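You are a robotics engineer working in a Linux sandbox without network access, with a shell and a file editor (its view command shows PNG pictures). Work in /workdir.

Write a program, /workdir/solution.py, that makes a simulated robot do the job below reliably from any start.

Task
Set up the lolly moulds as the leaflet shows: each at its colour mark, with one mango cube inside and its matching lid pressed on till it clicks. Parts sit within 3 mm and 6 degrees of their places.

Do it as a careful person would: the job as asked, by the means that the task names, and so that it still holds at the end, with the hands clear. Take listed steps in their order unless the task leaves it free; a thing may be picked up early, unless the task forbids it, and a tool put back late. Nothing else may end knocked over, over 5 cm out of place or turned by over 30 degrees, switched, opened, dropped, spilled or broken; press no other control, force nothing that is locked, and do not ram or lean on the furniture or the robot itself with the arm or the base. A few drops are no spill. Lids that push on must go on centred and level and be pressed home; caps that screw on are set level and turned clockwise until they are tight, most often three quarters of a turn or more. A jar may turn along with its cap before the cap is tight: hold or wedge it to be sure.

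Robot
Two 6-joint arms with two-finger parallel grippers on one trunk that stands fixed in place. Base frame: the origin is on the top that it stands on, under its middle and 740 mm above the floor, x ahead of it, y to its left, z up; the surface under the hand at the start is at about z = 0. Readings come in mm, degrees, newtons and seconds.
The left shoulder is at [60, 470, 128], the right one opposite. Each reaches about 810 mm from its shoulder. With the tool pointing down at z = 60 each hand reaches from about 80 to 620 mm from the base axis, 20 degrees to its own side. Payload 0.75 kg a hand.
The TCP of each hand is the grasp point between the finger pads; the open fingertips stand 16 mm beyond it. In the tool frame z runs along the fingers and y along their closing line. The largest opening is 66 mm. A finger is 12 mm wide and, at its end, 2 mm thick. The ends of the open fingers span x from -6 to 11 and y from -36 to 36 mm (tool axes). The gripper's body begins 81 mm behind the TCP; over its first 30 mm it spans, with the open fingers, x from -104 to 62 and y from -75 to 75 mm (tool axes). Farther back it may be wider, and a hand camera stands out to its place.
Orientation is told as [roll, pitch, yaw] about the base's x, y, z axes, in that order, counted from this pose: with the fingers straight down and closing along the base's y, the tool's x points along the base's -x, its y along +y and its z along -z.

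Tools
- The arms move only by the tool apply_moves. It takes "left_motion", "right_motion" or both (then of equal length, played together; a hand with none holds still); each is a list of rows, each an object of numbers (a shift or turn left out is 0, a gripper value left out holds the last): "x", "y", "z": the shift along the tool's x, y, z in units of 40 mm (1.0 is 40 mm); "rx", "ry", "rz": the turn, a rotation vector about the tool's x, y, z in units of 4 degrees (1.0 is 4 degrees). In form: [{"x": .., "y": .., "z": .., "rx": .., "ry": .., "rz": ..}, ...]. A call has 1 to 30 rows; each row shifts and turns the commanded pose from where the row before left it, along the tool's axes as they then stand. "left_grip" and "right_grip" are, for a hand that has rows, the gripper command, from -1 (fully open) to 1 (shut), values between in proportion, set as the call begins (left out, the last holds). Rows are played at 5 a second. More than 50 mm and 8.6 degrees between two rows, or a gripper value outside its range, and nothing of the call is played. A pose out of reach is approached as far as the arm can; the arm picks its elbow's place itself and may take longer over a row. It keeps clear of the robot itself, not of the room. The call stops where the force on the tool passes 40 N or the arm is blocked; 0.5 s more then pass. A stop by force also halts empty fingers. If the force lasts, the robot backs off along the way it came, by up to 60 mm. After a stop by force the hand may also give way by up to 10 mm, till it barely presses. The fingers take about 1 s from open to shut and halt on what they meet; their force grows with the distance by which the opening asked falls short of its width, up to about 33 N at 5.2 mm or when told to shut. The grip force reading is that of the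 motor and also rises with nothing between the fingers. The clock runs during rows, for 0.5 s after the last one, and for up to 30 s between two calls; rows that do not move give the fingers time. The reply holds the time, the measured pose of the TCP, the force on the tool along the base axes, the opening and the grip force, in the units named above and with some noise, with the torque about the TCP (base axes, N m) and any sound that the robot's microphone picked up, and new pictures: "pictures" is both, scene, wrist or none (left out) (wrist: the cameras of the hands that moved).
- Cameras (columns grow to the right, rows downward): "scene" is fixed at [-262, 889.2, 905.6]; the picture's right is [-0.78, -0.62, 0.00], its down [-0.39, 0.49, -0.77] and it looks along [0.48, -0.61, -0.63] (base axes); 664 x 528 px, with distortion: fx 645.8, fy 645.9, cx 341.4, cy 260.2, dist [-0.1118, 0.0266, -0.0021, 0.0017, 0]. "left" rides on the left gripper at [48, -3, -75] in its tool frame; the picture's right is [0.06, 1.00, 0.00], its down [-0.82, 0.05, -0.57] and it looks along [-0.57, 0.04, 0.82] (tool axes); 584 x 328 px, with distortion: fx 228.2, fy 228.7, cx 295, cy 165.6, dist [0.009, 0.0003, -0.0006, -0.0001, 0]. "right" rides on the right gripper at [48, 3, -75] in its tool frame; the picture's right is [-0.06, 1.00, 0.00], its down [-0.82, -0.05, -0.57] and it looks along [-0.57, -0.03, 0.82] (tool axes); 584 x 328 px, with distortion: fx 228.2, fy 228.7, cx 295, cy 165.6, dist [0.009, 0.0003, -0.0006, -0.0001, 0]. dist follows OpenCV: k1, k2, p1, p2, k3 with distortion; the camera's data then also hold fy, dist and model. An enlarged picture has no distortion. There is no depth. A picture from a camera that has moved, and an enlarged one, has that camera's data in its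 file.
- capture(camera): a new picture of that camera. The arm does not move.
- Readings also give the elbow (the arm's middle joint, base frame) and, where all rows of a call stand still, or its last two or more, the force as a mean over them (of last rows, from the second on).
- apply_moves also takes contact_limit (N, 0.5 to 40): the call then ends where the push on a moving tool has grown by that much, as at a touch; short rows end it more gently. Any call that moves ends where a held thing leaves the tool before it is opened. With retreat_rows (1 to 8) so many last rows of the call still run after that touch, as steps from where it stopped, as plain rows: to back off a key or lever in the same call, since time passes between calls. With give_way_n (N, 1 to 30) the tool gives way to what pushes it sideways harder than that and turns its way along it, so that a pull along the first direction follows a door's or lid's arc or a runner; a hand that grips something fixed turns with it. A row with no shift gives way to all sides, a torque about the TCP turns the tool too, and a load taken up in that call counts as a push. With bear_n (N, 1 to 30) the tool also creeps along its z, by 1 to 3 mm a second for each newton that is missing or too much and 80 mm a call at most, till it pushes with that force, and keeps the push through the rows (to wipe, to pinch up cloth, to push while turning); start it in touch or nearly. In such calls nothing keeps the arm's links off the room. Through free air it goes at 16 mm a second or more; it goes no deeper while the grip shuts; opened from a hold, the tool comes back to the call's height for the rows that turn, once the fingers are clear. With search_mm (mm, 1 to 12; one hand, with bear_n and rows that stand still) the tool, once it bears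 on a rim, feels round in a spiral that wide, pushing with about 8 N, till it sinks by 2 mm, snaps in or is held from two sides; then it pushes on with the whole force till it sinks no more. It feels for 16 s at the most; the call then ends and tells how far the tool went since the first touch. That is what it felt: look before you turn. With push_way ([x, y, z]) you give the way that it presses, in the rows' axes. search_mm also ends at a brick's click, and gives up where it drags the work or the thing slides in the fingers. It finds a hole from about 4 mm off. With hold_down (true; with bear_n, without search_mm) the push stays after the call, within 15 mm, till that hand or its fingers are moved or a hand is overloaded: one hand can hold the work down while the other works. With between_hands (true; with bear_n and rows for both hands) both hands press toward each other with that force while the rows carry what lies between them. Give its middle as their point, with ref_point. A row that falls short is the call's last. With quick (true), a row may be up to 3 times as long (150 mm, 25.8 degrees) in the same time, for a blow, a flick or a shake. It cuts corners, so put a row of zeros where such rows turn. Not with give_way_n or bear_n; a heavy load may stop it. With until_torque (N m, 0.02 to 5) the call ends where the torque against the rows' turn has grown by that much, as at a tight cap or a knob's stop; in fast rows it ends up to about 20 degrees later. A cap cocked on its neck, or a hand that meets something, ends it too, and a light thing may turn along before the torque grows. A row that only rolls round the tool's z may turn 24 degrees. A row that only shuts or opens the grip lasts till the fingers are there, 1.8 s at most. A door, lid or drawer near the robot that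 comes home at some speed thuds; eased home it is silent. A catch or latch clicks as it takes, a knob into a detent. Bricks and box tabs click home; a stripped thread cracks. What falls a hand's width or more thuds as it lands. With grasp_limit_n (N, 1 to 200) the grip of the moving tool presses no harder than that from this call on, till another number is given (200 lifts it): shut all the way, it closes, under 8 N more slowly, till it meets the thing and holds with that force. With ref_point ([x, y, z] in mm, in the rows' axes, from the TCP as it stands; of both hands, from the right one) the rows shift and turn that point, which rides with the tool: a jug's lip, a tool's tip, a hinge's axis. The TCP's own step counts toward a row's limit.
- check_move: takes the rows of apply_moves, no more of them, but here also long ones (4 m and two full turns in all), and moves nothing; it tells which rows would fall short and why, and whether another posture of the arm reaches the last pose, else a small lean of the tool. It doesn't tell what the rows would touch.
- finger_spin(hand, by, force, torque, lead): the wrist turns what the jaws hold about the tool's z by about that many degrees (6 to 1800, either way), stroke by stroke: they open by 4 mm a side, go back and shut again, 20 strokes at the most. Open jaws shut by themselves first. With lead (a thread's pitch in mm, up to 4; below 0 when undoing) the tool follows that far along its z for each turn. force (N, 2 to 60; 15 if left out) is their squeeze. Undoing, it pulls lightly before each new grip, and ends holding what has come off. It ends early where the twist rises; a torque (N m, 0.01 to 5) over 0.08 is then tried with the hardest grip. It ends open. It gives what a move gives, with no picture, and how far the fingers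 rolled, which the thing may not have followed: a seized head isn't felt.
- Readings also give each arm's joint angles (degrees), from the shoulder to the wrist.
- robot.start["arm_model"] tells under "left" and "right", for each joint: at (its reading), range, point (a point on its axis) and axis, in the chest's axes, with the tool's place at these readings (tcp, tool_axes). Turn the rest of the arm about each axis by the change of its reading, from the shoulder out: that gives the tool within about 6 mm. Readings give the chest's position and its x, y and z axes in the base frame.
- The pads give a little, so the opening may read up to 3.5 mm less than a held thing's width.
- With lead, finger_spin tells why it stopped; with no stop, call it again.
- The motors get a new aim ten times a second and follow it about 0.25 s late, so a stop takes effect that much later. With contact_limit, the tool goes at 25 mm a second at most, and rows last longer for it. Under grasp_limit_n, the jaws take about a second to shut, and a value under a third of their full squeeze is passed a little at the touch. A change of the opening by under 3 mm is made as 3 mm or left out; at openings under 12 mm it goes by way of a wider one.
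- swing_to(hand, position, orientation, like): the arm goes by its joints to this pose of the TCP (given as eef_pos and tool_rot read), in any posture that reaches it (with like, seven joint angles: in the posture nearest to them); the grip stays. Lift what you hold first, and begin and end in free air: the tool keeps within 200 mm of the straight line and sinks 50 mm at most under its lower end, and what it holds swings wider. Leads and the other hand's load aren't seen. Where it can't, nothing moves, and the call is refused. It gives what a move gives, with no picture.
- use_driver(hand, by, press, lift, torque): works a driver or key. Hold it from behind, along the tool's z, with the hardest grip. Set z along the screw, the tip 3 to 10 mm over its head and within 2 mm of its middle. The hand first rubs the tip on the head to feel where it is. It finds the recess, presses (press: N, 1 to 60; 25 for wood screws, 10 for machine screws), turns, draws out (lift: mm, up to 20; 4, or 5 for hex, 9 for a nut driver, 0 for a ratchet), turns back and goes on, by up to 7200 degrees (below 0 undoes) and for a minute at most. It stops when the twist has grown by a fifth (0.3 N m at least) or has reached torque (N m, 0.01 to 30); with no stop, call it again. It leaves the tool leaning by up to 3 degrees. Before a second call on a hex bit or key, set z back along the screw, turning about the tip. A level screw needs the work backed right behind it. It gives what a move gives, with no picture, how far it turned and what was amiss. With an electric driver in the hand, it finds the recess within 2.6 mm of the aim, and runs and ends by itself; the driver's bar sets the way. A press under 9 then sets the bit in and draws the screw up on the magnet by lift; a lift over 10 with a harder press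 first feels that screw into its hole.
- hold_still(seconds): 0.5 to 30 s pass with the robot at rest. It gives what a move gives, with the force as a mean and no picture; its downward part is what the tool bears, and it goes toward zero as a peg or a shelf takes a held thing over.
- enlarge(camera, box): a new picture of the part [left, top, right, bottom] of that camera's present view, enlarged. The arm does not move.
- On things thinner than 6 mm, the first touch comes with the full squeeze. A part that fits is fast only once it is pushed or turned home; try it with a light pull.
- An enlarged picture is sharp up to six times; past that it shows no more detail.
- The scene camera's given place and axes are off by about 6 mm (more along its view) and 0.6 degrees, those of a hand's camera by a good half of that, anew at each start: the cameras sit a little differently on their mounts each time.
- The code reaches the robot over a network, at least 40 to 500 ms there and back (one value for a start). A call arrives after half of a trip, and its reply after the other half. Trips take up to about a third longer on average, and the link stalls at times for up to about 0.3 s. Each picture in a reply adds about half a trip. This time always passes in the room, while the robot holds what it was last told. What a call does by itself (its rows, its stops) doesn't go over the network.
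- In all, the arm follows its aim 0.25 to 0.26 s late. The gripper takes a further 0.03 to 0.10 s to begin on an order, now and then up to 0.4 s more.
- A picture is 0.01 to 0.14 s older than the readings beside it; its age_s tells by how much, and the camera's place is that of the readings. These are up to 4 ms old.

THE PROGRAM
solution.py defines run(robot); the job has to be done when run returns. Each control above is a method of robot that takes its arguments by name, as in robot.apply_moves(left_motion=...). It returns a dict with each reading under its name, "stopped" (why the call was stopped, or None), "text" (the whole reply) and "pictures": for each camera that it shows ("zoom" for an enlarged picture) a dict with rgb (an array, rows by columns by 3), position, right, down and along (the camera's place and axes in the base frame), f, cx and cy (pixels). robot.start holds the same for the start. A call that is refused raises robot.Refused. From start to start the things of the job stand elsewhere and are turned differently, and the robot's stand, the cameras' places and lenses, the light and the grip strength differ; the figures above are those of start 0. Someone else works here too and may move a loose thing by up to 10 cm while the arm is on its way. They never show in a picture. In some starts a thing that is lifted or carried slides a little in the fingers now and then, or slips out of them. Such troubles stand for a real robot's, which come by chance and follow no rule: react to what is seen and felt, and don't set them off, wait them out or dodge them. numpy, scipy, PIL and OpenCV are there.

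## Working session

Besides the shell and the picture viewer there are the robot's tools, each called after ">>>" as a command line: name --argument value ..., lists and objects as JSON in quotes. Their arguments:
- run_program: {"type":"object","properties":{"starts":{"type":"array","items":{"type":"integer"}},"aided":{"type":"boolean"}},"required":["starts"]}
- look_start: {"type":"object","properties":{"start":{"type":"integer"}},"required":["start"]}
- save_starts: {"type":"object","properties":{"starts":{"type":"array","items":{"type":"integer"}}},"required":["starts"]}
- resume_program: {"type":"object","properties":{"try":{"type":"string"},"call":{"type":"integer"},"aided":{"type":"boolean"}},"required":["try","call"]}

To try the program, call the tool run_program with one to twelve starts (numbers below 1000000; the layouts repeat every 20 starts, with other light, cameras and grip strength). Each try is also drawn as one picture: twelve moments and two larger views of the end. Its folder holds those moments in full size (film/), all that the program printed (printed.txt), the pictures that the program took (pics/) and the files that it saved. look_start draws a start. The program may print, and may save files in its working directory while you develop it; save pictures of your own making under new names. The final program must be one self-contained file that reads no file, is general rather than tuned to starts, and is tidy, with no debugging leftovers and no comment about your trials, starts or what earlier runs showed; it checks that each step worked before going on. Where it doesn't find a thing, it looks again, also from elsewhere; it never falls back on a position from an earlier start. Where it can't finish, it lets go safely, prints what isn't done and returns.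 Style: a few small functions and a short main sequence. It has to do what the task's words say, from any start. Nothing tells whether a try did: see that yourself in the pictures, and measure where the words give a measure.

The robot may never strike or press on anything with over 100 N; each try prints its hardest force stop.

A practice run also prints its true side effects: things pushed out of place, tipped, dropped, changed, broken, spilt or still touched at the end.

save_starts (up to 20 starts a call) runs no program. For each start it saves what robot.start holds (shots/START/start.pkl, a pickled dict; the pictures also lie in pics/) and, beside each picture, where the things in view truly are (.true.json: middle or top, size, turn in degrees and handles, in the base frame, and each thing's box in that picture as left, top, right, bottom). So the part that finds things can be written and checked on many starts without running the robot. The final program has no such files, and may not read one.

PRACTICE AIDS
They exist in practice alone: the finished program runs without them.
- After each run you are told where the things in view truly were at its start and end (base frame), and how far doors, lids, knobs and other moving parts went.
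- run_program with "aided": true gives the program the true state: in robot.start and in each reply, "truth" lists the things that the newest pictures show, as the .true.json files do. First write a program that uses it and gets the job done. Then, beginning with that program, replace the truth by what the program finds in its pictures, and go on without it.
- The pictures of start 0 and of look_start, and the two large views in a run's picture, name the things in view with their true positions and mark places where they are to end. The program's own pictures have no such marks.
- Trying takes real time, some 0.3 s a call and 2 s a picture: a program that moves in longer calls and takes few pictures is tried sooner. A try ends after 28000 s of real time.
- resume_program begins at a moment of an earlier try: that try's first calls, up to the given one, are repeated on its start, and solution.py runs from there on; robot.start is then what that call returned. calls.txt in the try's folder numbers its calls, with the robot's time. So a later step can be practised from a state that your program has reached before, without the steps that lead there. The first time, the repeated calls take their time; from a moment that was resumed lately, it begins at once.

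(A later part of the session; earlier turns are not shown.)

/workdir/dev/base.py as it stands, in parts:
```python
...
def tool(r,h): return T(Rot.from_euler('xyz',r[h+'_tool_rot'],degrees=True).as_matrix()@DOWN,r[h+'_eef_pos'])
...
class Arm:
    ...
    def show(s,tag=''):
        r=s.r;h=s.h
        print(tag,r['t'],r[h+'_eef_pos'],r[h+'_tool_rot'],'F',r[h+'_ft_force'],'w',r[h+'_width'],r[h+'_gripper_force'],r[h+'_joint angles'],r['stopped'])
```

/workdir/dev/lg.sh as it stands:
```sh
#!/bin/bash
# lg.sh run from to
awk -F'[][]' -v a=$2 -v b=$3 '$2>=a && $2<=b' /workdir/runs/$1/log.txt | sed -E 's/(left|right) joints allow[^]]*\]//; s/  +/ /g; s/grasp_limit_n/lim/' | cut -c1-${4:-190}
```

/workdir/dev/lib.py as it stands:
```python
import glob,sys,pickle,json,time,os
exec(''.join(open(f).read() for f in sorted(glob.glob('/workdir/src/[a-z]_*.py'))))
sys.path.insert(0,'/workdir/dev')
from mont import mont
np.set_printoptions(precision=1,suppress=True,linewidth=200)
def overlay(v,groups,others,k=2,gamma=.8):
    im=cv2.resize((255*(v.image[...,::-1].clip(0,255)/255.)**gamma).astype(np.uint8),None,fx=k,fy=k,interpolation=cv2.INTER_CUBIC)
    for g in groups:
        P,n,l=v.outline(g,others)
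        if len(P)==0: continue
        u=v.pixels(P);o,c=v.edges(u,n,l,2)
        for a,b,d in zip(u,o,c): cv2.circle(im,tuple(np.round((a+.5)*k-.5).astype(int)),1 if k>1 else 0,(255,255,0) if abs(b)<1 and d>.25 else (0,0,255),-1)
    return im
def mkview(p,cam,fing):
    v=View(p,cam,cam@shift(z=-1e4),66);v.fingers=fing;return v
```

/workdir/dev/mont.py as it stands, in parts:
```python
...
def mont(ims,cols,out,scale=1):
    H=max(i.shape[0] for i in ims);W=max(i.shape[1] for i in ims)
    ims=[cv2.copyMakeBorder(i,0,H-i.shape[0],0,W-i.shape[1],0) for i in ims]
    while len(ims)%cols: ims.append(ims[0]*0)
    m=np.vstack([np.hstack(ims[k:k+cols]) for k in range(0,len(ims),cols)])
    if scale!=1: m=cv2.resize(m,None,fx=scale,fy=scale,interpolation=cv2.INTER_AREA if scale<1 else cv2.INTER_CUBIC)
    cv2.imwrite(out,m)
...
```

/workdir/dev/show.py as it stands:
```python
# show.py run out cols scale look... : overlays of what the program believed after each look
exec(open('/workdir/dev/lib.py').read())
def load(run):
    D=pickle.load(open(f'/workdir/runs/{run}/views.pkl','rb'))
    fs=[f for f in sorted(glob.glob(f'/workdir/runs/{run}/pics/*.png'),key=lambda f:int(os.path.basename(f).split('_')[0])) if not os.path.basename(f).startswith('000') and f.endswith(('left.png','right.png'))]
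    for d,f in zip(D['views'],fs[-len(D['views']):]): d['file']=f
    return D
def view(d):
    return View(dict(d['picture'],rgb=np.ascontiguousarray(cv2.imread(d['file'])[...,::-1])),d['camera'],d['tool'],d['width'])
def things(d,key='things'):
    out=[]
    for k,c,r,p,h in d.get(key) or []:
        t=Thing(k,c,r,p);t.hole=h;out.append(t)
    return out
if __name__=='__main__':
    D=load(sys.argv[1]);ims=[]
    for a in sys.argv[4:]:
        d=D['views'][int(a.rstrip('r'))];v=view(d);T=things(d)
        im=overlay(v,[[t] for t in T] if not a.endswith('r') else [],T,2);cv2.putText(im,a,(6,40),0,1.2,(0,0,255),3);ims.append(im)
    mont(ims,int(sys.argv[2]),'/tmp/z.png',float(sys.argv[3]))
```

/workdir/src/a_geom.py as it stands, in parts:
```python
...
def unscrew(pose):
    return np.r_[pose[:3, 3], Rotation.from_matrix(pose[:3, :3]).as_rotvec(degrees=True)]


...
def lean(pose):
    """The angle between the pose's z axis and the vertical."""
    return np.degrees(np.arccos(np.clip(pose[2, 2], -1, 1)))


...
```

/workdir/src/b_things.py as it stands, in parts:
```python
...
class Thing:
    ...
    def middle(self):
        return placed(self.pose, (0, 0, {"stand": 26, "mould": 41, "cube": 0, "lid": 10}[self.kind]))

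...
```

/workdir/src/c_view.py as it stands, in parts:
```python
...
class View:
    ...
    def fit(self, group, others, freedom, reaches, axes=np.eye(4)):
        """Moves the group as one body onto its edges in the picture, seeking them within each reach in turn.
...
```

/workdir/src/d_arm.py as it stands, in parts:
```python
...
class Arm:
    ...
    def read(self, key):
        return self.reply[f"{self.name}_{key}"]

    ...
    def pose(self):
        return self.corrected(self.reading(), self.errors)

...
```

```bash
cd /workdir && for r in 012_start3 012_start6; do echo $r; dev/lg.sh $r 330 700 140 | grep -E " d\[|held|aim|press|check|stand" | awk '/ d\[/{split($0,a,"d\\[");split(a[2],b,"\\]");n=split(b[1],c," "); if (c[n]>12) next} {print}' | head -90; done
```

```text
012_start3
[331] stand True [-0.2 0.2 -0.1] 0.21
[331] check (left mcube@[268. -36. 21.]) -> True
[348] held True moved in tool axes [ 1.6 -0.5 0.3] [0. 0.1 0.1]
[348] stand True [ 0.2 0.8 -0.4] -0.23
[348] aim (right (70 35 purple)) -> <[401.7 -28.3 112.7] az-177 t15>
[353] r n2 d[0.8 0.2 5.4] r[ 0.2 -0.1 -0. ] F[1.9 2.3 4.5] w10.9/33.8 
[354] r n1 d[1.6 0.5 4.8] r[ 0.2 -0.2 0.1] F[ 2.9 5. 11.7] w10.9/32.6 
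[355] r n1 d[1.4 0.7 4.6] r[ 0.1 -0.3 0.1] F[3.7 3.2 8.7] w10.9/32.5 
[356] r n4 d[-1. -0.6 -0.5] r[-0.4 0.3 -0.1] F[ 4.1 4.4 16.1] w10.9/33.2 heard: snap
[357] r n7 d[-0.9 1. 0.8] r[-0.1 0.3 -0.1] F[-2.6 -2.4 -4.5] w10.9/33.1 
[357] press (right <[401.7 -28.3 112.7] az-177 t15>) -> True
[361] stand True [-0. -0.2 0.3] 0.27
[361] check (right plid@[407. -27. 93.]) -> (0.95 (0.9651495 1.03) [-0.6 0.7 -0.4 0.1 0. 0.1])
[372] held True moved in tool axes [ 0.3 1.3 -1.4] [ 0.2 -3.1 0.8]
[372] stand True [ 0.8 0.3 -0.5] 0.52
[374] held True moved in tool axes [ 0.3 -0.4 -1.4] [0.1 0.2 0. ]
[374] stand True [-0.2 -0.1 0.5] 0.19
[374] aim (right (0 35 orange)) -> <[344.1 -31.7 112.8] az5 t3>
[378] r n2 d[-0.3 1.2 10.9] r[0.1 0.2 0.3] F[1.3 2.2 4. ] w10.9/33.2 
[379] r n1 d[1.5 0. 9.4] r[-0.2 -0.1 0.3] F[ 0.5 -0.3 2. ] w10.9/33.3 
[380] r n1 d[-0.1 0.1 8.1] r[-0.3 0.3 0.2] F[2.6 4.1 4.7] w10.9/33.5 
[381] r n1 d[-0.1 -1. 3.6] r[-0.4 0.2 0.2] F[10.4 16.7 2. ] w10.9/32.7 
[382] r n1 d[1.2 0.1 3.2] r[ 0.3 -0.3 -0.2] F[10.7 16.5 4.5] w10.9/33.0 
[383] r n4 d[ 0.1 -1.3 2.1] r[ 0.1 -0.2 -0.3] F[-4.2 -7.1 9.7] w10.9/33.1 
[384] r n2 d[ 1.9 -1.2 1.2] r[ 0. -0.1 -0.4] F[-4.1 -7.4 16.4] w10.9/32.9 heard: snap
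[385] r n6 d[0.3 0.3 2.4] r[-0.3 0.2 0.4] F[-0.4 -3.9 -0.5] w10.9/33.3 
[385] press (right <[344.1 -31.7 112.8] az5 t3>) -> True
[389] stand True [ 0.2 -0.3 -0.2] -0.19
[389] check (right olid@[338. -31. 93.]) -> (0.97 (0.9583307 1.03) [-0.6 0.4 -0.2 0.2 0. -0.7])
[400] held True moved in tool axes [ 1. 0.3 -1.6] [ 0.1 -0.2 0.2]
[400] stand True [-0.6 -0.8 0.6] 0.66
[400] aim (right (70 -35 purple)) -> <[417.7 -96.2 115.6] az5 t0>
[404] r n2 d[ 1.1 -0.2 11. ] r[ 0.4 0.1 -0.2] F[0.4 1.7 4.3] w10.9/33.0 
[405] r n1 d[-0.1 -1.2 9.1] r[ 0.2 0.2 -0.2] F[2.3 2.2 3.6] w10.9/33.5 
[406] r n1 d[-1.3 -0. 9.1] r[ 0.5 0.6 -0.2] F[-0.5 -0.1 2.8] w10.9/33.0 
[407] r n1 d[-0.4 -0.7 8.8] r[ 0.3 0.4 -0.2] F[0.5 0. 2.9] w10.9/33.2 
[408] r n1 d[1.1 0.5 7.3] r[ 0.3 -0.1 -0.1] F[2.2 1. 4.6] w10.9/33.4 
[409] r n2 d[0.4 0.2 1. ] r[ 0.2 -0.2 0. ] F[ 5.6 5.5 11.6] w10.9/32.8 
[410] r n1 d[0.4 0.1 1.2] r[ 0.1 -0.2 0. ] F[-10.9 -12.6 0.1] w10.9/32.9 
[411] r n6 d[ 0.1 -0.6 -0.4] r[-0.1 0. 0. ] F[-4. -5.1 19.9] w10.9/32.6 heard: snap
[412] r n7 d[-0.1 -0.2 -0.1] r[-0.1 0. -0.2] F[-7.9 -8.7 -3.6] w10.9/33.0 
[412] press (right <[417.7 -96.2 115.6] az5 t0>) -> True
[416] stand True [-0.2 1.2 -0.3] -0.69
[416] check (right plid@[412. -95. 93.]) -> (0.90 (0.98265475 1.02) [ 0.1 0.3 -0.5 0.1 0.1 0.9])
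[427] held True moved in tool axes [ 0.5 3.2 -2. ] [ 0.2 -2.9 0.7]
[427] stand True [-0.4 -0.7 0. ] -0.71
[429] held True moved in tool axes [-0.4 -0.7 -0.3] [ 0.1 -0. -0.1]
[429] stand True [ 0.5 -0.5 0.2] -0.23
[429] aim (right (-70 35 green)) -> <[272.6 -36.8 112.5] az4 t3>
[433] r n2 d[0.6 0.4 9.8] r[-0.1 0.1 0.1] F[1.4 1.8 4.6] w10.9/33.3 
[434] r n1 d[ 0.1 -0.7 4. ] r[-0.1 0.1 0.1] F[2. 2. 4.3] w10.9/32.7 
[435] r n1 d[1.2 0.5 2.6] r[ 0.1 -0.1 0. ] F[1.9 3.1 6.4] w10.9/33.3 
[436] r n2 d[ 1.6 -0.2 1.3] r[ 0.1 -0.1 -0.1] F[ 1.8 3.3 13.5] w10.9/32.6 
[437] r n2 d[ 1. -0.8 0.2] r[-0.2 -0.2 -0. ] F[ 3.1 3.4 16.1] w10.9/32.1 heard: snap
[438] r n6 d[-0.3 -0. 0.6] r[ 0. 0.1 -0.1] F[ 0.9 -0.4 -3.5] w10.9/32.5 
[438] press (right <[272.6 -36.8 112.5] az4 t3>) -> True
[442] stand True [-0.2 0.2 0.1] 0.55
[442] check (right glid@[268. -36. 93.]) -> (0.97 (0.95117664 1.03) [-0.5 0.5 -1.3 0.2 0. -1.1])
[453] held True moved in tool axes [ 0. 1.7 -2.2] [ 0.1 -3.5 0.4]
[453] stand True [ 0.3 1.4 -0.6] 1.4
[455] held True moved in tool axes [ 0.1 0.4 -0.6] [-0. -0. -0.]
[455] stand True [0. 0. 0.2] -0.31
[455] aim (right (0 -35 orange)) -> <[ 349. -101.1 111.4] az5 t4>
[459] r n1 d[-0.7 -0.5 10.3] r[-0.2 -0.2 0.1] F[3.2 2.4 4.4] w10.9/32.9 
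[460] r n1 d[-0.7 -0.6 10. ] r[-0.2 -0.2 0.1] F[-2.2 -3.6 1.5] w10.9/33.0 
[461] r n1 d[-1. -0.7 8.8] r[-0.3 -0.1 0.2] F[-6.2 -6.9 -0.7] w10.9/33.3 
[462] r n1 d[0.8 1.8 8.3] r[ 0.2 -0.5 0.1] F[0.4 0.1 1.6] w10.9/32.8 
[463] r n1 d[ 2.5 -0.9 6.4] r[ 0.4 -0.2 -0.4] F[1.6 2.8 2.9] w10.9/33.2 
[464] r n2 d[0.5 0.6 4.5] r[ 0.4 -0.3 -0. ] F[-2.4 -3.8 4.9] w10.9/33.1 
[465] r n2 d[0.7 0.1 3.3] r[-0.1 0. 0.2] F[-3.9 -5.4 12.3] w10.9/33.0 
[466] r n2 d[0.8 0.1 3. ] r[-0.1 0. 0.2] F[ 6.2 6.4 23.3] w10.9/32.7 
[467] r n1 d[-0.3 -0.7 1.9] r[ 0.2 -0.2 0.2] F[ 1.6 1.4 20.7] w10.9/32.3 heard: snap
[468] r n7 d[-1. 0.3 4.9] r[-0.1 0. -0.3] F[-7.2 -8.7 -3.8] w10.9/32.5 
[468] press (right <[ 349. -101.1 111.4] az5 t4>) -> True
[472] stand True [-0.6 -0.8 0.6] -1.35
[472] check (right olid@[ 341. -100. 94.]) -> (0.92 (0.9655464 1.02) [-0.2 0.4 -0.4 0.3 0.1 0.7])
[483] held True moved in tool axes [ 0.4 1. -2.2] [ 0.1 -2. 0.5]
[483] stand True [ 0.2 0.5 -0.6] 0.34
[483] aim (right (-70 -35 green)) -> <[ 277.2 -105.6 113.6] az4 t2>
[487] r n2 d[ 0.6 -0.1 9.7] r[ 0.2 -0.3 0.1] F[1.9 1.8 4.1] w10.9/32.8 
[488] r n1 d[-0. -0.3 4.9] r[-0.2 0. 0.1] F[1.1 0.7 5.1] w10.9/33.6 
[489] r n1 d[1.3 0.3 2.2] r[-0. -0.3 0.1] F[ 2.4 4.9 13.4] w10.9/33.2 
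[490] r n2 d[0.5 0.2 2.7] r[ 0.3 -0.5 -0. ] F[ 6.8 10.8 2.5] w10.9/33.2 
[491] r n5 d[-0.1 -0.9 1. ] r[ 0.2 0. -0.1] F[-2. -4.9 19. ] w10.9/33.5 heard: snap
[492] r n6 d[-0.3 -0.5 1.5] r[-0.1 0.2 0.1] F[-2.1 -5.3 -4. ] w10.9/32.7 
[492] press (right <[ 277.2 -105.6 113.6] az4 t2>) -> True
[496] stand True [-0.2 -0.6 0.3] -0.2
[496] check (right glid@[ 271. -105. 93.]) -> (0.93 (0.9646964 1.02) [-0.4 -0.1 -0.3 0.2 0. -1.7])
012_start6
[332] stand True [ 0.4 -0.7 -0.6] 0.04
[332] check (left mcube@[248. -83. 19.]) -> True
[344] held True moved in tool axes [-0.2 0.3 -1.3] [-0. 0. -0.]
[344] stand True [ 0.2 -0.4 0.3] -0.36
[344] aim (left (-70 -35 green)) -> <[309.2 -49.1 98.3] az-60 t12>
[345] l n2 d[-1.8 0.2 8.1] r[ 0.5 0.3 -0.1] F[ 8.3 -17.7 0.6] w17.6/2.7 
[346] l n1 d[ 0.4 -0.3 7.2] r[-0. -0.1 0.1] F[ 9.4 -19.9 1.5] w17.6/2.6 
[347] l n2 d[0.6 0. 1.3] r[-0.2 -0. 0.1] F[ 10.2 -20.7 0.5] w17.6/2.9 
[353] stand True [0.2 0.2 0.7] 0.52
[353] check (left mcube@[308. -47. 20.]) -> True
[372] held True moved in tool axes [-1.9 -0.6 -1.3] [ 0. -0.2 0. ]
[372] stand True [ 0.7 0.9 -0.5] 0.21
[372] aim (right (-70 -35 green)) -> <[311.2 -44.5 115. ] az31 t1>
[376] r n2 d[ 0.2 -0.1 11.2] r[ 0. 0.2 -0.1] F[0.7 1.1 4.4] w10.8/30.7 
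[377] r n1 d[0.3 0.2 2.7] r[0.1 0. 0.1] F[2.1 3.5 3.3] w10.8/29.7 
[378] r n1 d[ 0.4 -0.4 1.4] r[-0.1 -0.1 -0. ] F[-3.7 -7.4 0.7] w10.8/29.5 
[379] r n3 d[0.2 0.5 0.8] r[ 0.1 -0.2 -0.1] F[ 2.1 2.2 15.7] w10.8/29.5 
[380] r n2 d[ 0.7 -0.4 -0.1] r[-0.1 -0.2 -0.1] F[-1.4 -1.3 16.7] w10.8/30.2 heard: snap
[381] r n6 d[-0.9 -0.3 0.3] r[-0.1 0.3 0.2] F[-1.6 -3.3 -2.4] w10.8/30.1 
[381] press (right <[311.2 -44.5 115. ] az31 t1>) -> True
[385] stand True [-0.6 -0.8 -0.4] 0.17
[385] check (right glid@[308. -46. 92.]) -> (0.94 (0.92526305 1.03) [-0. -0.2 -2.2 -0. -0. 0.7])
[396] held True moved in tool axes [-1.6 -0. -0.1] [ 0. -0.1 0.1]
[396] stand True [ 0.8 -0.2 -0.1] 1.38
[396] aim (right (-70 35 green)) -> <[ 346.7 -102.9 115.1] az32 t0>
[400] r n2 d[-0.3 -0.3 9.5] r[0.1 0.1 0. ] F[1.5 1.4 4.2] w10.8/29.9 
[401] r n1 d[0.7 0.8 5.8] r[0.2 0.1 0. ] F[0.6 1.2 4.4] w10.8/29.9 
[402] r n1 d[0.1 0.1 0.5] r[-0.2 -0.3 0. ] F[1.9 1.8 8.2] w10.8/29.6 
[403] r n1 d[0.2 0.1 0.2] r[-0.1 -0.4 0. ] F[ 5.8 6.8 14.8] w10.8/30.1 
[404] r n2 d[0.1 0.1 0.2] r[0.2 0.1 0.1] F[ 3.9 5.4 16.3] w10.8/30.4 
[405] r n3 d[ 0.2 -0.8 -0.8] r[0.2 0.1 0. ] F[ 3.8 4.2 24.2] w10.8/29.7 heard: snap
[406] r n7 d[-1.3 -0.3 0.6] r[-0.1 -0. -0.2] F[-3.1 -4.5 -4.5] w10.8/29.5 
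[406] press (right <[ 346.7 -102.9 115.1] az32 t0>) -> True
[410] stand True [-1.4 1.2 -0.7] -1.45
[410] check (right glid@[ 343. -106. 92.]) -> (0.92 (0.9316168 1.03) [-0.3 -0.1 -1.3 -0.1 0. 1.6])
[423] held False moved in tool axes [0. 0. 0.] [-0. -0. -0.]
[423] stand True [ 0.4 -0.7 -0.2] -1.14
[423] aim (right (0 -35 orange)) -> <[251.7 -80.5 115.7] az30 t0>
[427] r n2 d[-0.7 0.8 9.9] r[ 0.4 -0.1 -0. ] F[0.4 0.9 4.5] w10.8/29.9 
[428] r n1 d[-0.6 -2.1 6.9] r[-0.6 -0. -0. ] F[-3.9 -6.2 -1.2] w10.8/30.2 
[429] r n1 d[0.6 0.2 6.7] r[ 0. -0.3 -0. ] F[0.9 0.5 2.8] w10.8/29.8 
[430] r n1 d[0.2 0.4 6.5] r[ 0.1 -0.1 -0. ] F[-0.6 -0.3 2.5] w10.8/30.4 
[431] r n1 d[0.7 2. 4.9] r[ 0.5 -0.3 -0. ] F[ 2.8 5.5 13.7] w10.8/29.9 
[432] r n3 d[0.7 2. 5.1] r[ 0.6 -0.2 -0. ] F[ 2.9 4.1 -1.7] w10.8/29.6 
[433] r n7 d[-0.7 -0.8 2.7] r[-0. 0.3 -0.1] F[ 2. 3.9 25. ] w10.8/30.5 
[434] r n1 d[-0.7 -0.8 2.7] r[-0. 0.3 -0.1] F[-0.7 -2.2 24.9] w10.8/30.1 
[435] r n2 d[-0.1 -0.5 2.3] r[-0. 0. 0.1] F[ 1.9 2.7 32.2] w11.2/30.1 
[436] r n1 d[ 0.6 -0.4 2. ] r[-0. -0.2 0.1] F[ 2.3 5.5 35.1] w11.2/30.0 
[437] r n9 d[-0.5 -1.3 3.2] r[-0.5 -0.1 0.3] F[-2.2 -6.7 -4.1] w11.2/30.2 
[437] press (right <[251.7 -80.5 115.7] az30 t0>) -> False
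[440] held True moved in tool axes [-1.2 -0.6 -3.4] [-0. -0. -0.1]
[440] stand True [-0.3 -0.4 0.1] 0.68
[440] aim (right (0 -35 orange)) -> <[249.6 -81.4 112.5] az30 t0>
[444] r n2 d[-0.3 0.2 10.2] r[-0.1 0.1 -0. ] F[0.7 1.4 4.8] w10.8/29.7 
[445] r n1 d[1.3 1.4 8.8] r[ 0.5 -0.3 0.1] F[ 3. 6.8 13.1] w10.8/29.6 
[446] r n2 d[0.8 1.5 7.5] r[ 1.1 -0.4 0.3] F[ 0.6 0.9 20.4] w10.8/29.7 heard: snap
[447] r n6 d[ 0.3 0.9 11.3] r[ 0.7 -0.5 -0.2] F[-0.9 0.1 -2.2] w10.8/29.3 
[447] press (right <[249.6 -81.4 112.5] az30 t0>) -> True
[451] stand True [ 0.3 -0.1 0. ] 0.14
[451] check (right olid@[248. -83. 92.]) -> (0.93 (0.95803773 1.03) [-0.1 0.1 -0.7 -0. 0. -1.3])
[464] held True moved in tool axes [-2.7 -0.8 0.8] [ 0. -0.3 0. ]
[464] stand True [-0.3 0.5 0.8] -0.01
[464] aim (right (0 35 orange)) -> <[ 283.9 -140. 115.6] az30 t0>
[468] r n2 d[-0.2 0.1 10. ] r[-0.1 0. 0.2] F[1.1 1.2 4.2] w10.8/30.3 
[469] r n1 d[-0.4 0.6 5. ] r[ 0.2 0.1 -0. ] F[1. 0.8 4.3] w10.8/30.0 
[470] r n1 d[ 0.3 -0.1 0.3] r[ 0.3 0. -0.1] F[0.7 2.4 5.8] w10.8/30.2 
[471] r n2 d[ 0.1 -0.5 -0. ] r[-0. -0.2 -0.3] F[-2.7 -4.2 9. ] w10.8/30.1 
[472] r n2 d[ 0.5 -0.3 -1.2] r[-0.1 -0.2 -0.1] F[ 0.2 -0.3 18.9] w10.8/29.8 heard: snap
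[473] r n5 d[ 0.7 -0.5 -0.7] r[-0.1 0. -0.1] F[-2.4 -3.9 -4.9] w10.8/30.2 
[473] press (right <[ 283.9 -140. 115.6] az30 t0>) -> True
[477] stand True [-0.2 -0.2 -0.5] -0.02
[477] check (right olid@[ 283. -142. 92.]) -> (0.96 (0.9568445 1.03) [ 0.1 -0. -1. -0. 0.1 1. ])
[495] held False moved in tool axes [0. 0. 0.] [-0. -0. 0.]
[495] stand True [ 1. -0.7 -0.2] -0.36
[495] aim (right (70 -35 purple)) -> <[ 191.1 -117.1 115.2] az30 t0>
[499] r n2 d[-1.3 0.2 9.9] r[0.1 0.1 0.4] F[-0.5 1.4 4.7] w10.8/30.3 
[500] r n1 d[ 0.9 -0.9 8.3] r[-0.3 -0.3 0.4] F[-0.8 -2.3 0.9] w10.8/29.9 
[501] r n1 d[ 0.6 -0.9 8.2] r[-0.3 -0.2 0.4] F[0.7 2.1 4. ] w10.8/30.2 
[502] r n1 d[ 0.2 -1. 7.8] r[-0.3 -0.2 0.4] F[-0.9 -2.8 2.3] w10.8/30.3 
[503] r n1 d[0.2 1.5 5.6] r[ 0.3 -0.2 -0. ] F[1.7 3.5 3.6] w10.8/30.2 
[504] r n1 d[-0.1 1.6 4.6] r[0.5 0.1 0.2] F[ 0.7 3.8 14. ] w10.8/30.4 
[505] r n2 d[-0. 1.5 4.4] r[ 0.5 0.1 -0.3] F[-2.1 -8.6 2.5] w10.8/30.1 
[506] r n4 d[0.4 0.7 3.2] r[ 0.1 0. -0.3] F[ 1. 1.9 21. ] w11.2/30.1 
[507] r n2 d[ 0.4 -0.5 2. ] r[-0.1 0. -0.2] F[ 3.2 5. 25.8] w11.2/30.5 
[508] r n2 d[ 0.8 -0.5 1.6] r[-0.1 -0.2 -0. ] F[ 2. 1.9 30.9] w11.2/30.3 
[509] r n1 d[ 1.1 -0.1 1.2] r[ 0. -0.2 -0. ] F[ 2.8 4.9 34. ] w11.2/30.4 
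[510] r n8 d[-0.9 -1.1 2.6] r[-0.4 0.1 0.7] F[-0.7 -1.3 -2.4] w11.2/29.6 
[510] press (right <[ 191.1 -117.1 115.2] az30 t0>) -> False
[513] held True moved in tool axes [-0.1 -0.5 -1.8] [-0. -0.1 -0. ]
[513] stand True [-0.3 -0.1 0.2] 0.03
```

```bash
cd /workdir && cat > dev/crop.py <<'EOF'
# crop.py cols run:call ... : zoomed crop round the held thing, with the belief after the look
exec(open('/workdir/dev/show.py').read().split("if __name__")[0])
ims=[];C={}
for a in sys.argv[2:]:
    r,c=a.split(':');D=C.get(r) or C.setdefault(r,load(r));d=[x for x in D['views'] if x['call']==int(c.rstrip('r'))][0]
    v=view(d);T=things(d);h=min(T,key=lambda t:norm(t.middle()-d['tool'][:3,3]))
    im=overlay(v,[] if c.endswith('r') else [[t] for t in T],T,3)[:560,500:1300].copy();cv2.putText(im,a[4:],(6,30),0,.9,(0,0,255),2);ims.append(im)
mont(ims,int(sys.argv[1]),'/tmp/z.png',0.75)
EOF
python3 dev/crop.py 3 012_start3:372 012_start3:400 012_start3:453 012_start6:423 012_start6:423r 012_start6:440 012_start6:495 012_start6:495r 012_start6:464
```

```text
(no output)
```

View /tmp/z.png

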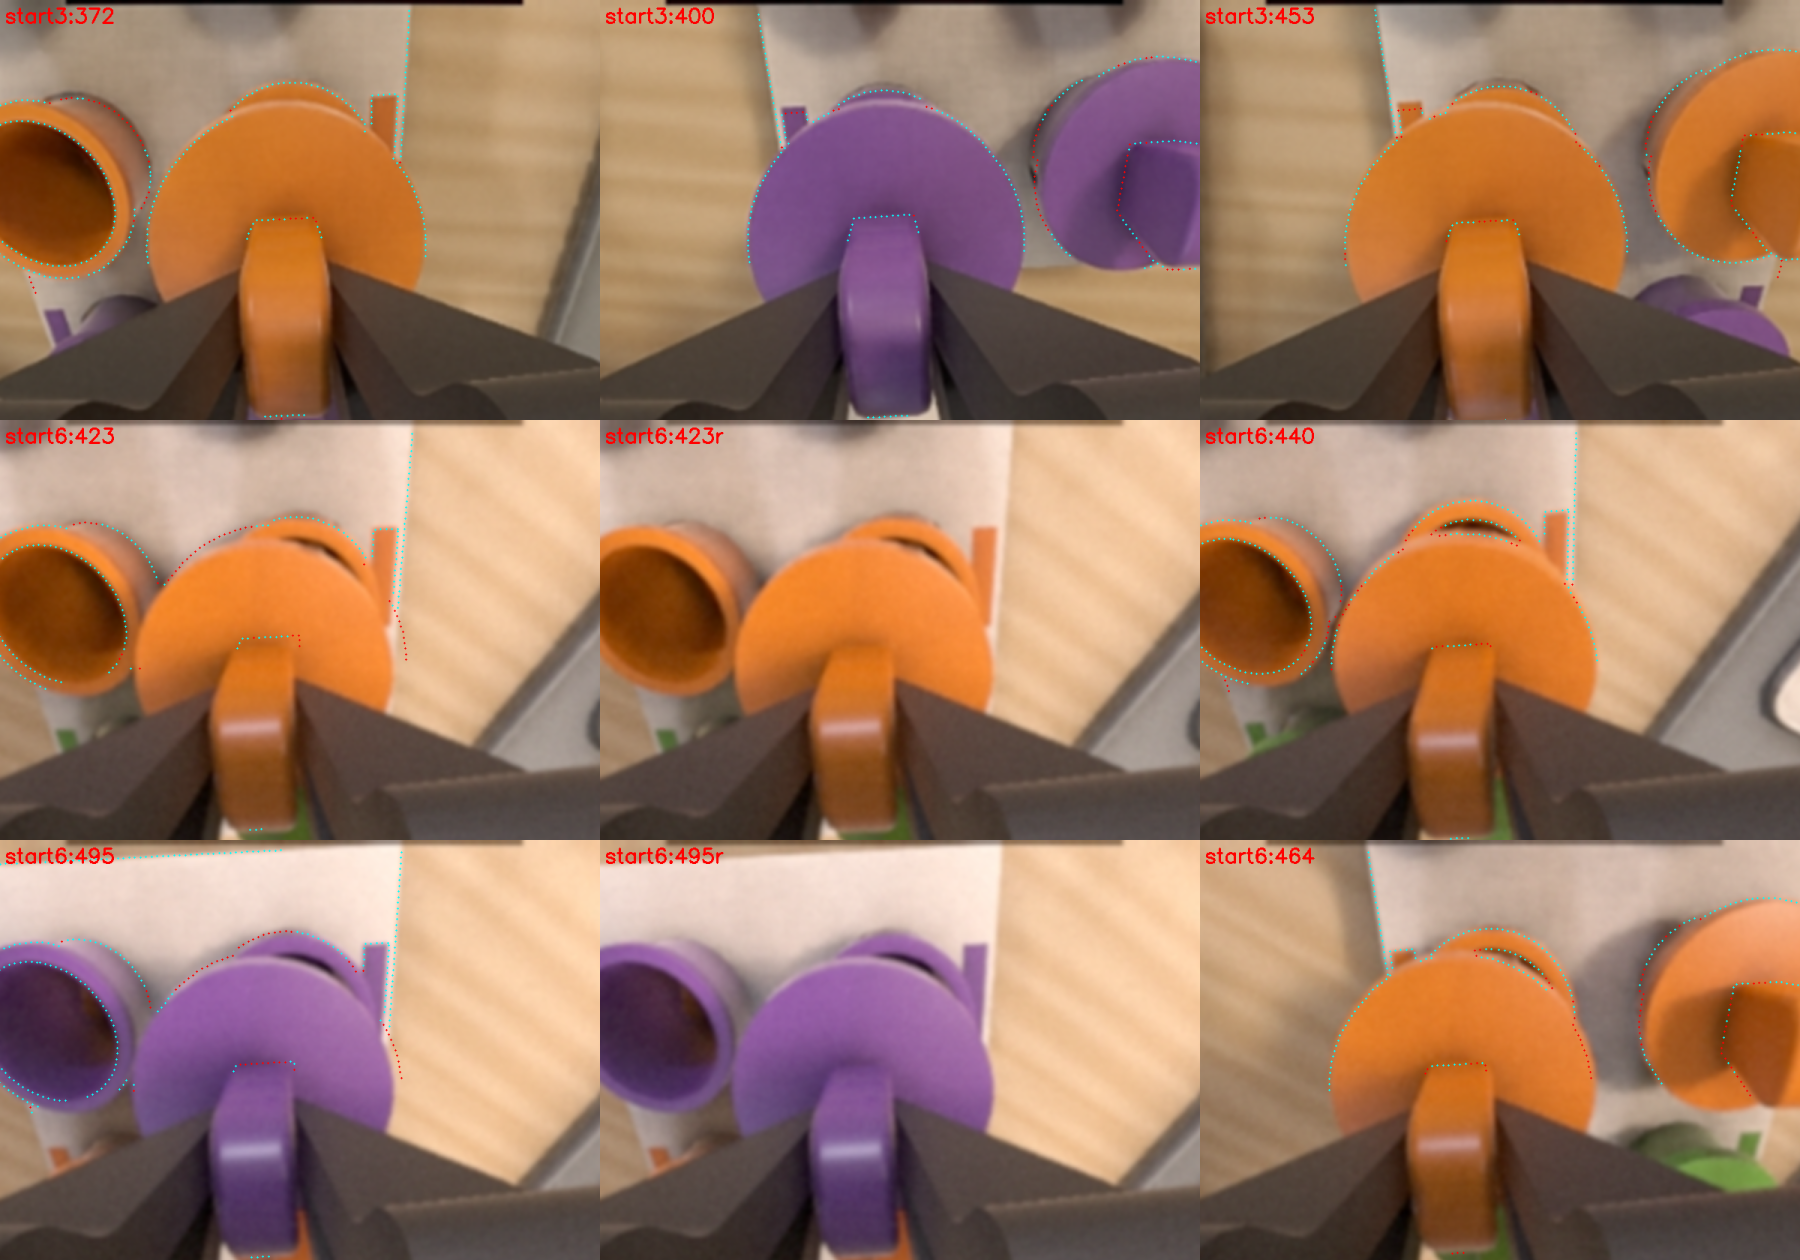

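```bash
cd /workdir && cat > /tmp/h1.py <<'EOF'
exec(open('/workdir/dev/show.py').read().split("if __name__")[0])
kind=sys.argv[1]
for r in sys.argv[2:]:
    D=load(r)
    for d in D['views']:
        if d['in_hand'] is None: continue
        T=things(d);tool=d['tool'];h=min(T,key=lambda t:norm(t.middle()-tool[:3,3]))
        if h.kind!=kind: continue
        v=view(d);out=[];p0=tool@d['in_hand']
        for fr,re in (((3,2,3,.4,.4,1),(6,4,3,3,0)),((3,2,3,.4,3,1),(6,4,3,3,0)),((10,2,10,1,10,3),(16,10,6,4,3,0))):
            h.pose=p0;s,I=v.fit([h],T,fr,re,tool)
            C=np.sqrt(np.diag(np.kron(np.eye(2),tool[:3,:3].T)@inv(I)@np.kron(np.eye(2),tool[:3,:3])))
            out.append(f"{s:.2f} {(h.pose-p0)[:3,3]@tool[:3,:3]} ry{unscrew(inv(tool)@h.pose@inv(p0)@tool)[4]:.1f} s{C[[0,4]]}")
        print(r[4:],d['call'],h.colour[0],f"t{180-lean(tool):.0f}",' | '.join(out))
EOF
python3 /tmp/h1.py lid 012_start3 012_start6 012_start5 012_start8 | head -40; python3 /tmp/h1.py mould 012_start6 012_start12 | head -16
```

```text
start3 348 p t15 1.00 [ 1.6 -0.5  0.2] ry0.1 s[0.1 0.3] | 1.00 [ 1.6 -0.5  0.3] ry0.2 s[0.1 0.5] | 1.00 [ 1.6 -0.5  0.3] ry0.1 s[0.1 0.5]
start3 372 o t2 0.90 [ 0.4  1.3 -0. ] ry-0.1 s[0.1 0.4] | 0.94 [ 0.3  1.3 -0.3] ry-0.7 s[0.1 1. ] | 0.94 [ 0.2  1.3 -0.4] ry-0.9 s[0.1 1. ]
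start3 374 o t3 0.99 [ 0.5 -0.3 -1.5] ry0.1 s[0.1 0.4] | 0.98 [ 0.6 -0.3 -0.8] ry1.3 s[0.2 0.9] | 0.98 [ 0.6 -0.4 -0.8] ry1.3 s[0.2 0.9]
start3 400 p t1 0.94 [ 1.1  0.2 -1.6] ry-0.0 s[0.1 0.4] | 0.95 [ 1.1  0.2 -1.7] ry-0.3 s[0.1 0.9] | 0.95 [ 1.1  0.2 -1.7] ry-0.3 s[0.1 0.9]
start3 427 g t1 0.95 [ 0.6  3.2 -0.7] ry-0.0 s[0.1 0.4] | 0.96 [ 0.5  3.2 -1. ] ry-0.6 s[0.2 1.1] | 0.97 [ 0.4  3.2 -1.1] ry-0.9 s[0.2 1.1]
start3 429 g t3 0.94 [-0.1 -0.6 -0.3] ry0.1 s[0.1 0.4] | 0.91 [-0.  -0.6  0.2] ry1.2 s[0.2 1. ] | 0.93 [ 0.  -0.6  0.4] ry1.4 s[0.2 1.2]
start3 453 o t2 0.93 [ 0.1  1.8 -0.8] ry-0.1 s[0.1 0.4] | 0.94 [ 0.1  1.8 -1. ] ry-0.7 s[0.1 1. ] | 0.94 [ 0.   1.7 -1.1] ry-0.9 s[0.1 1. ]
start3 455 o t3 0.98 [ 0.3  0.4 -0.5] ry0.1 s[0.1 0.4] | 0.98 [0.5 0.4 0.3] ry1.9 s[0.1 0.9] | 0.97 [0.5 0.4 0.5] ry2.2 s[0.1 1. ]
start3 483 g t2 0.97 [ 0.6  1.  -1.3] ry0.0 s[0.1 0.4] | 0.97 [ 0.6  1.  -1.2] ry0.0 s[0.1 1. ] | 0.95 [ 0.5  0.9 -1.4] ry-0.4 s[0.1 1. ]
start6 372 g t2 0.87 [-1.6 -0.5 -0.7] ry-0.0 s[0.2 0.4] | 0.91 [-1.8 -0.5 -1.2] ry-1.4 s[0.2 1.2] | 0.90 [-1.9 -0.5 -1.6] ry-2.0 s[0.2 1.3]
start6 396 g t2 0.81 [-1.6 -0.  -0.1] ry-0.0 s[0.2 0.4] | 0.78 [-1.6 -0.  -0.5] ry-0.8 s[0.2 1.2] | 0.85 [-1.7 -0.  -0.7] ry-1.0 s[0.2 1.3]
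start6 423 o t3 0.51 [-2.3 -0.9  3.3] ry-0.0 s[0.3 0.4] | 0.83 [-3.3 -1.5 -1.4] ry-3.9 s[0.3 1.7] | 0.77 [-3.9 -1.2  0.9] ry-8.7 s[0.2 1.5]
start6 440 o t0 0.63 [-0.7 -0.6 -1.5] ry-0.1 s[0.2 0.4] | 0.78 [-1.4 -0.6 -2. ] ry-4.4 s[0.2 1.3] | 0.82 [-1.1 -0.5 -3.6] ry-0.2 s[0.2 1.4]
start6 464 o t3 0.72 [-1.6 -0.1  0.1] ry-0.1 s[0.2 0.4] | 0.92 [-2.6 -0.2 -1.7] ry-4.5 s[0.2 1.1] | 0.95 [-2.7 -0.2 -2.4] ry-5.8 s[0.2 1. ]
start6 495 p t2 0.46 [-1.7 -0.9  3.3] ry-0.0 s[0.3 0.4] | 0.86 [-2.7 -1.3 -1.6] ry-3.6 s[0.3 1.3] | 0.93 [-2.5 -1.3 -3.2] ry-3.7 s[0.3 1.5]
start6 513 p t0 0.77 [-0.2 -0.5 -1.8] ry-0.0 s[0.2 0.4] | 0.78 [-0.4 -0.5 -1.9] ry-1.1 s[0.2 1.9] | 0.85 [-0.3 -0.4 -4. ] ry3.2 s[0.2 1.7]
start6 539 p t2 0.73 [-1.  -1.4  1.1] ry-0.0 s[0.2 0.4] | 0.94 [-2.  -1.5 -2.2] ry-2.4 s[0.2 1.2] | 0.96 [-2.1 -1.4 -2.8] ry-3.5 s[0.2 1.2]
start6 541 p t4 0.86 [0.2 0.5 0.5] ry0.1 s[0.1 0.4] | 0.86 [0.3 0.5 0.4] ry1.3 s[0.2 1.1] | 0.88 [0.3 0.5 0.4] ry1.4 s[0.2 1.1]
start5 358 p t16 1.00 [-1.  -0.1 -0.3] ry0.1 s[0.2 0.4] | 1.00 [-1.  -0.1  0. ] ry1.0 s[0.2 0.8] | 1.00 [-1.  -0.1  0. ] ry1.0 s[0.2 0.9]
start5 386 o t2 0.72 [ 0.9 -0.6 -0.5] ry-0.0 s[0.2 0.4] | 0.72 [ 0.6 -0.7 -0.5] ry-3.0 s[0.2 1. ] | 0.88 [ 0.3 -0.8 -0.8] ry-4.0 s[0.2 1. ]
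start5 412 p t2 0.89 [ 1.2 -1.  -1.3] ry0.0 s[0.2 0.4] | 0.87 [ 1.3 -1.  -1.3] ry0.1 s[0.2 1.2] | 0.95 [ 1.3 -1.  -1.3] ry0.2 s[0.2 1.2]
start5 438 g t2 0.86 [ 1.2 -0.6 -1.4] ry-0.0 s[0.2 0.4] | 0.85 [ 1.2 -0.6 -1.4] ry-0.1 s[0.2 1. ] | 0.86 [ 1.1 -0.6 -1.6] ry-0.5 s[0.2 1.1]
start5 440 g t2 0.85 [1.1 0.3 0.1] ry0.1 s[0.2 0.4] | 0.84 [1.3 0.3 0.4] ry1.1 s[0.2 1. ] | 0.84 [1.3 0.3 0.4] ry1.1 s[0.2 1. ]
start5 455 g t2 0.98 [-0.5 -0.3 -2.3] ry-0.1 s[0.2 0.4] | 0.97 [-0.6 -0.3 -2.4] ry-0.4 s[0.2 1. ] | 0.97 [-0.6 -0.3 -2.6] ry-0.7 s[0.2 1.1]
start5 471 g t4 0.94 [ 0.5  0.2 -1.6] ry-0.0 s[0.1 0.4] | 0.94 [ 0.5  0.2 -1.7] ry-0.1 s[0.2 0.9] | 0.94 [ 0.5  0.2 -1.7] ry-0.2 s[0.2 1. ]
start5 487 g t4 0.98 [ 0.8 -0.4 -1.3] ry0.0 s[0.1 0.4] | 0.98 [ 0.9 -0.4 -1.3] ry0.1 s[0.2 0.9] | 0.98 [ 0.9 -0.4 -1.3] ry-0.0 s[0.2 1. ]
start5 519 g t1 0.88 [ 1.1 -1.1 -0.6] ry-0.0 s[0.2 0.4] | 0.83 [ 1.1 -1.1 -0.7] ry-0.5 s[0.2 1.1] | 0.86 [ 1.  -1.1 -0.9] ry-0.9 s[0.2 1.1]
start5 534 g t1 0.81 [ 0.7  0.1 -2.9] ry-0.0 s[0.2 0.4] | 0.80 [ 0.6  0.1 -3. ] ry-0.3 s[0.2 1.2] | 0.83 [ 0.6  0.1 -3.2] ry-0.6 s[0.2 1.3]
start5 551 g t1 0.84 [ 0.  -0.1 -2.2] ry-0.0 s[0.2 0.4] | 0.83 [-0.  -0.1 -2.3] ry-0.4 s[0.2 1.1] | 0.85 [ 0.  -0.1 -2.3] ry-0.4 s[0.2 1.2]
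start5 553 g t4 0.84 [0.9 0.3 1.2] ry0.1 s[0.2 0.4] | 0.91 [1.1 0.3 1.4] ry2.3 s[0.2 1.1] | 0.92 [1.1 0.3 1.7] ry3.1 s[0.2 1.2]
start5 568 g t4 1.00 [-0.4 -0.3 -1.1] ry-0.0 s[0.1 0.4] | 0.99 [-0.4 -0.3 -1.2] ry-0.3 s[0.2 1. ] | 0.99 [-0.5 -0.3 -1.2] ry-0.4 s[0.2 1.1]
start5 602 g t1 0.87 [ 0.8  0.5 -0.3] ry-0.1 s[0.2 0.4] | 0.85 [ 0.7  0.5 -0.5] ry-0.7 s[0.2 1.1] | 0.85 [ 0.7  0.5 -0.6] ry-0.9 s[0.2 1.1]
start5 604 g t4 0.89 [0.7 0.4 0.6] ry0.1 s[0.1 0.4] | 0.97 [0.9 0.5 0.6] ry2.4 s[0.2 1. ] | 0.98 [1.  0.4 0.8] ry3.0 s[0.2 1. ]
start5 622 g t4 1.00 [-0.4 -0.8 -2. ] ry-0.0 s[0.2 0.4] | 1.00 [-0.5 -0.8 -2.1] ry-0.3 s[0.2 1. ] | 0.96 [-0.5 -0.8 -2.2] ry-0.4 s[0.2 1. ]
start5 638 g t4 0.96 [ 0.7  0.7 -3.4] ry-0.0 s[0.2 0.4] | 0.96 [ 0.7  0.7 -3.5] ry-0.2 s[0.2 1. ] | 0.96 [ 0.7  0.7 -3.5] ry-0.3 s[0.2 1.1]
start5 653 o t5 0.43 [ 0.2 -0.1 -0.6] ry0.0 s[0.3 0.4] | 0.43 [ 0.2 -0.1 -0.5] ry0.0 s[0.5 2. ] | 0.45 [  1.4   0.1 -15.6] ry-15.0 s[0.4 0.9]
start8 418 p t47 0.83 [-3.3  2.4 -2.2] ry0.3 s[0.1 0.4] | 0.95 [-2.7  2.5 -2.2] ry2.0 s[0.2 0.5] | 0.95 [-2.6  2.5 -2.4] ry2.2 s[0.2 0.5]
start8 420 p t50 0.87 [ 1.1 -0.1  1.4] ry0.4 s[0.1 0.3] | 0.94 [ 1.5 -0.1  0.6] ry1.3 s[0.2 0.4] | 0.94 [ 1.5 -0.   0.5] ry1.3 s[0.2 0.4]
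start8 422 p t51 0.91 [ 0.4 -0.5 -0.2] ry0.2 s[0.1 0.3] | 0.94 [ 0.6 -0.5 -0.7] ry0.7 s[0.2 0.4] | 0.95 [ 0.7 -0.5 -0.9] ry0.9 s[0.2 0.4]
start8 424 p t51 0.93 [ 0.4  0.7 -0.3] ry0.0 s[0.1 0.3] | 0.93 [ 0.4  0.7 -0.4] ry0.2 s[0.2 0.4] | 0.93 [ 0.4  0.6 -0.4] ry0.2 s[0.2 0.4]
start6 76 p t40 0.49 [0.4 1.  1.3] ry-0.2 s[0.5 0.4] | 0.47 [-0.6  1.   2.6] ry-2.7 s[0.5 1. ] | 0.98 [-2.2  0.8 -2.4] ry-0.3 s[0.2 0.2]
start6 102 o t26 1.00 [-1.  -1.1 -0.6] ry-0.2 s[0.1 0.1] | 1.00 [-1.  -1.1 -0.6] ry-0.2 s[0.1 0.2] | 1.00 [-1.  -1.1 -0.6] ry-0.2 s[0.1 0.2]
start6 125 g t33 0.94 [-1.1  0.7 -1.7] ry-0.1 s[0.2 0.2] | 0.94 [-1.1  0.7 -1.7] ry-0.2 s[0.2 0.2] | 0.93 [-1.1  0.7 -1.7] ry-0.2 s[0.2 0.2]
start6 136 g t34 0.93 [0.  0.3 0.7] ry-0.3 s[0.2 0.2] | 0.94 [-0.   0.3  0.7] ry-0.3 s[0.2 0.2] | 0.93 [-0.   0.3  0.7] ry-0.3 s[0.2 0.2]
start6 158 p t22 0.99 [-1.4  1.3 -1.1] ry-0.6 s[0.1 0.1] | 1.00 [-1.4  1.4 -1.1] ry-0.7 s[0.1 0.1] | 1.00 [-1.4  1.4 -1.1] ry-0.7 s[0.1 0.1]
start6 160 p t24 0.98 [-0.2 -0.3 -0.5] ry0.0 s[0.1 0.1] | 0.97 [-0.2 -0.3 -0.5] ry0.0 s[0.1 0.1] | 0.98 [-0.2 -0.3 -0.5] ry0.0 s[0.1 0.1]
start6 168 p t23 0.99 [ 0.   1.4 -0.9] ry0.1 s[0.1 0.1] | 0.99 [ 0.   1.4 -0.9] ry0.2 s[0.1 0.1] | 0.98 [ 0.   1.5 -0.9] ry0.2 s[0.1 0.1]
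start6 191 o t24 0.96 [-0.5  0.6 -1.4] ry-0.3 s[0.1 0.1] | 0.97 [-0.6  0.6 -1.4] ry-0.3 s[0.1 0.1] | 0.96 [-0.5  0.6 -1.4] ry-0.3 s[0.1 0.1]
start6 215 g t12 0.94 [-0.   1.2 -0.7] ry-0.2 s[0.1 0.1] | 0.94 [-0.1  1.2 -0.7] ry-0.3 s[0.1 0.1] | 0.94 [-0.   1.2 -0.7] ry-0.3 s[0.1 0.1]
start12 63 p t23 0.96 [-1.2  0.4  0.1] ry0.0 s[0.1 0.1] | 0.96 [-1.1  0.4  0.1] ry0.0 s[0.1 0.1] | 0.97 [-1.1  0.4  0.1] ry0.1 s[0.1 0.1]
start12 88 o t23 0.78 [-1.2  0.7 -1.5] ry-0.1 s[0.1 0.1] | 0.68 [-0.9  0.9  1.1] ry1.3 s[0.1 0.2] | 0.78 [-1.2  0.7 -1.5] ry-0.1 s[0.1 0.2]
start12 111 g t15 1.00 [1.3 0.9 0.7] ry0.1 s[0.3 0.4] | 1.00 [1.9 0.9 0.7] ry0.5 s[0.8 1. ] | 1.00 [2.4 0.7 0.8] ry0.8 s[0.8 1.1]
start12 138 p t11 0.91 [-1.7 -2.1 -1.3] ry-0.2 s[0.1 0.1] | 0.91 [-1.6 -2.1 -1.3] ry-0.2 s[0.1 0.1] | 0.91 [-1.6 -2.  -1.4] ry-0.2 s[0.1 0.1]
start12 160 o t0 0.71 [-0.2 -0.2  0.5] ry-0.5 s[0.1 0.1] | 0.72 [-0.4 -0.2  0.5] ry-0.6 s[0.1 0.1] | 0.73 [-0.3  0.   0.5] ry-0.6 s[0.1 0.1]
start12 185 g t2 0.83 [-0.4 -0.9 -1.3] ry-0.2 s[0.2 0.2] | 0.83 [-0.5 -0.9 -1.3] ry-0.2 s[0.2 0.2] | 0.89 [ 3.1 -3.  -2.7] ry1.8 s[0.1 0.1]
```

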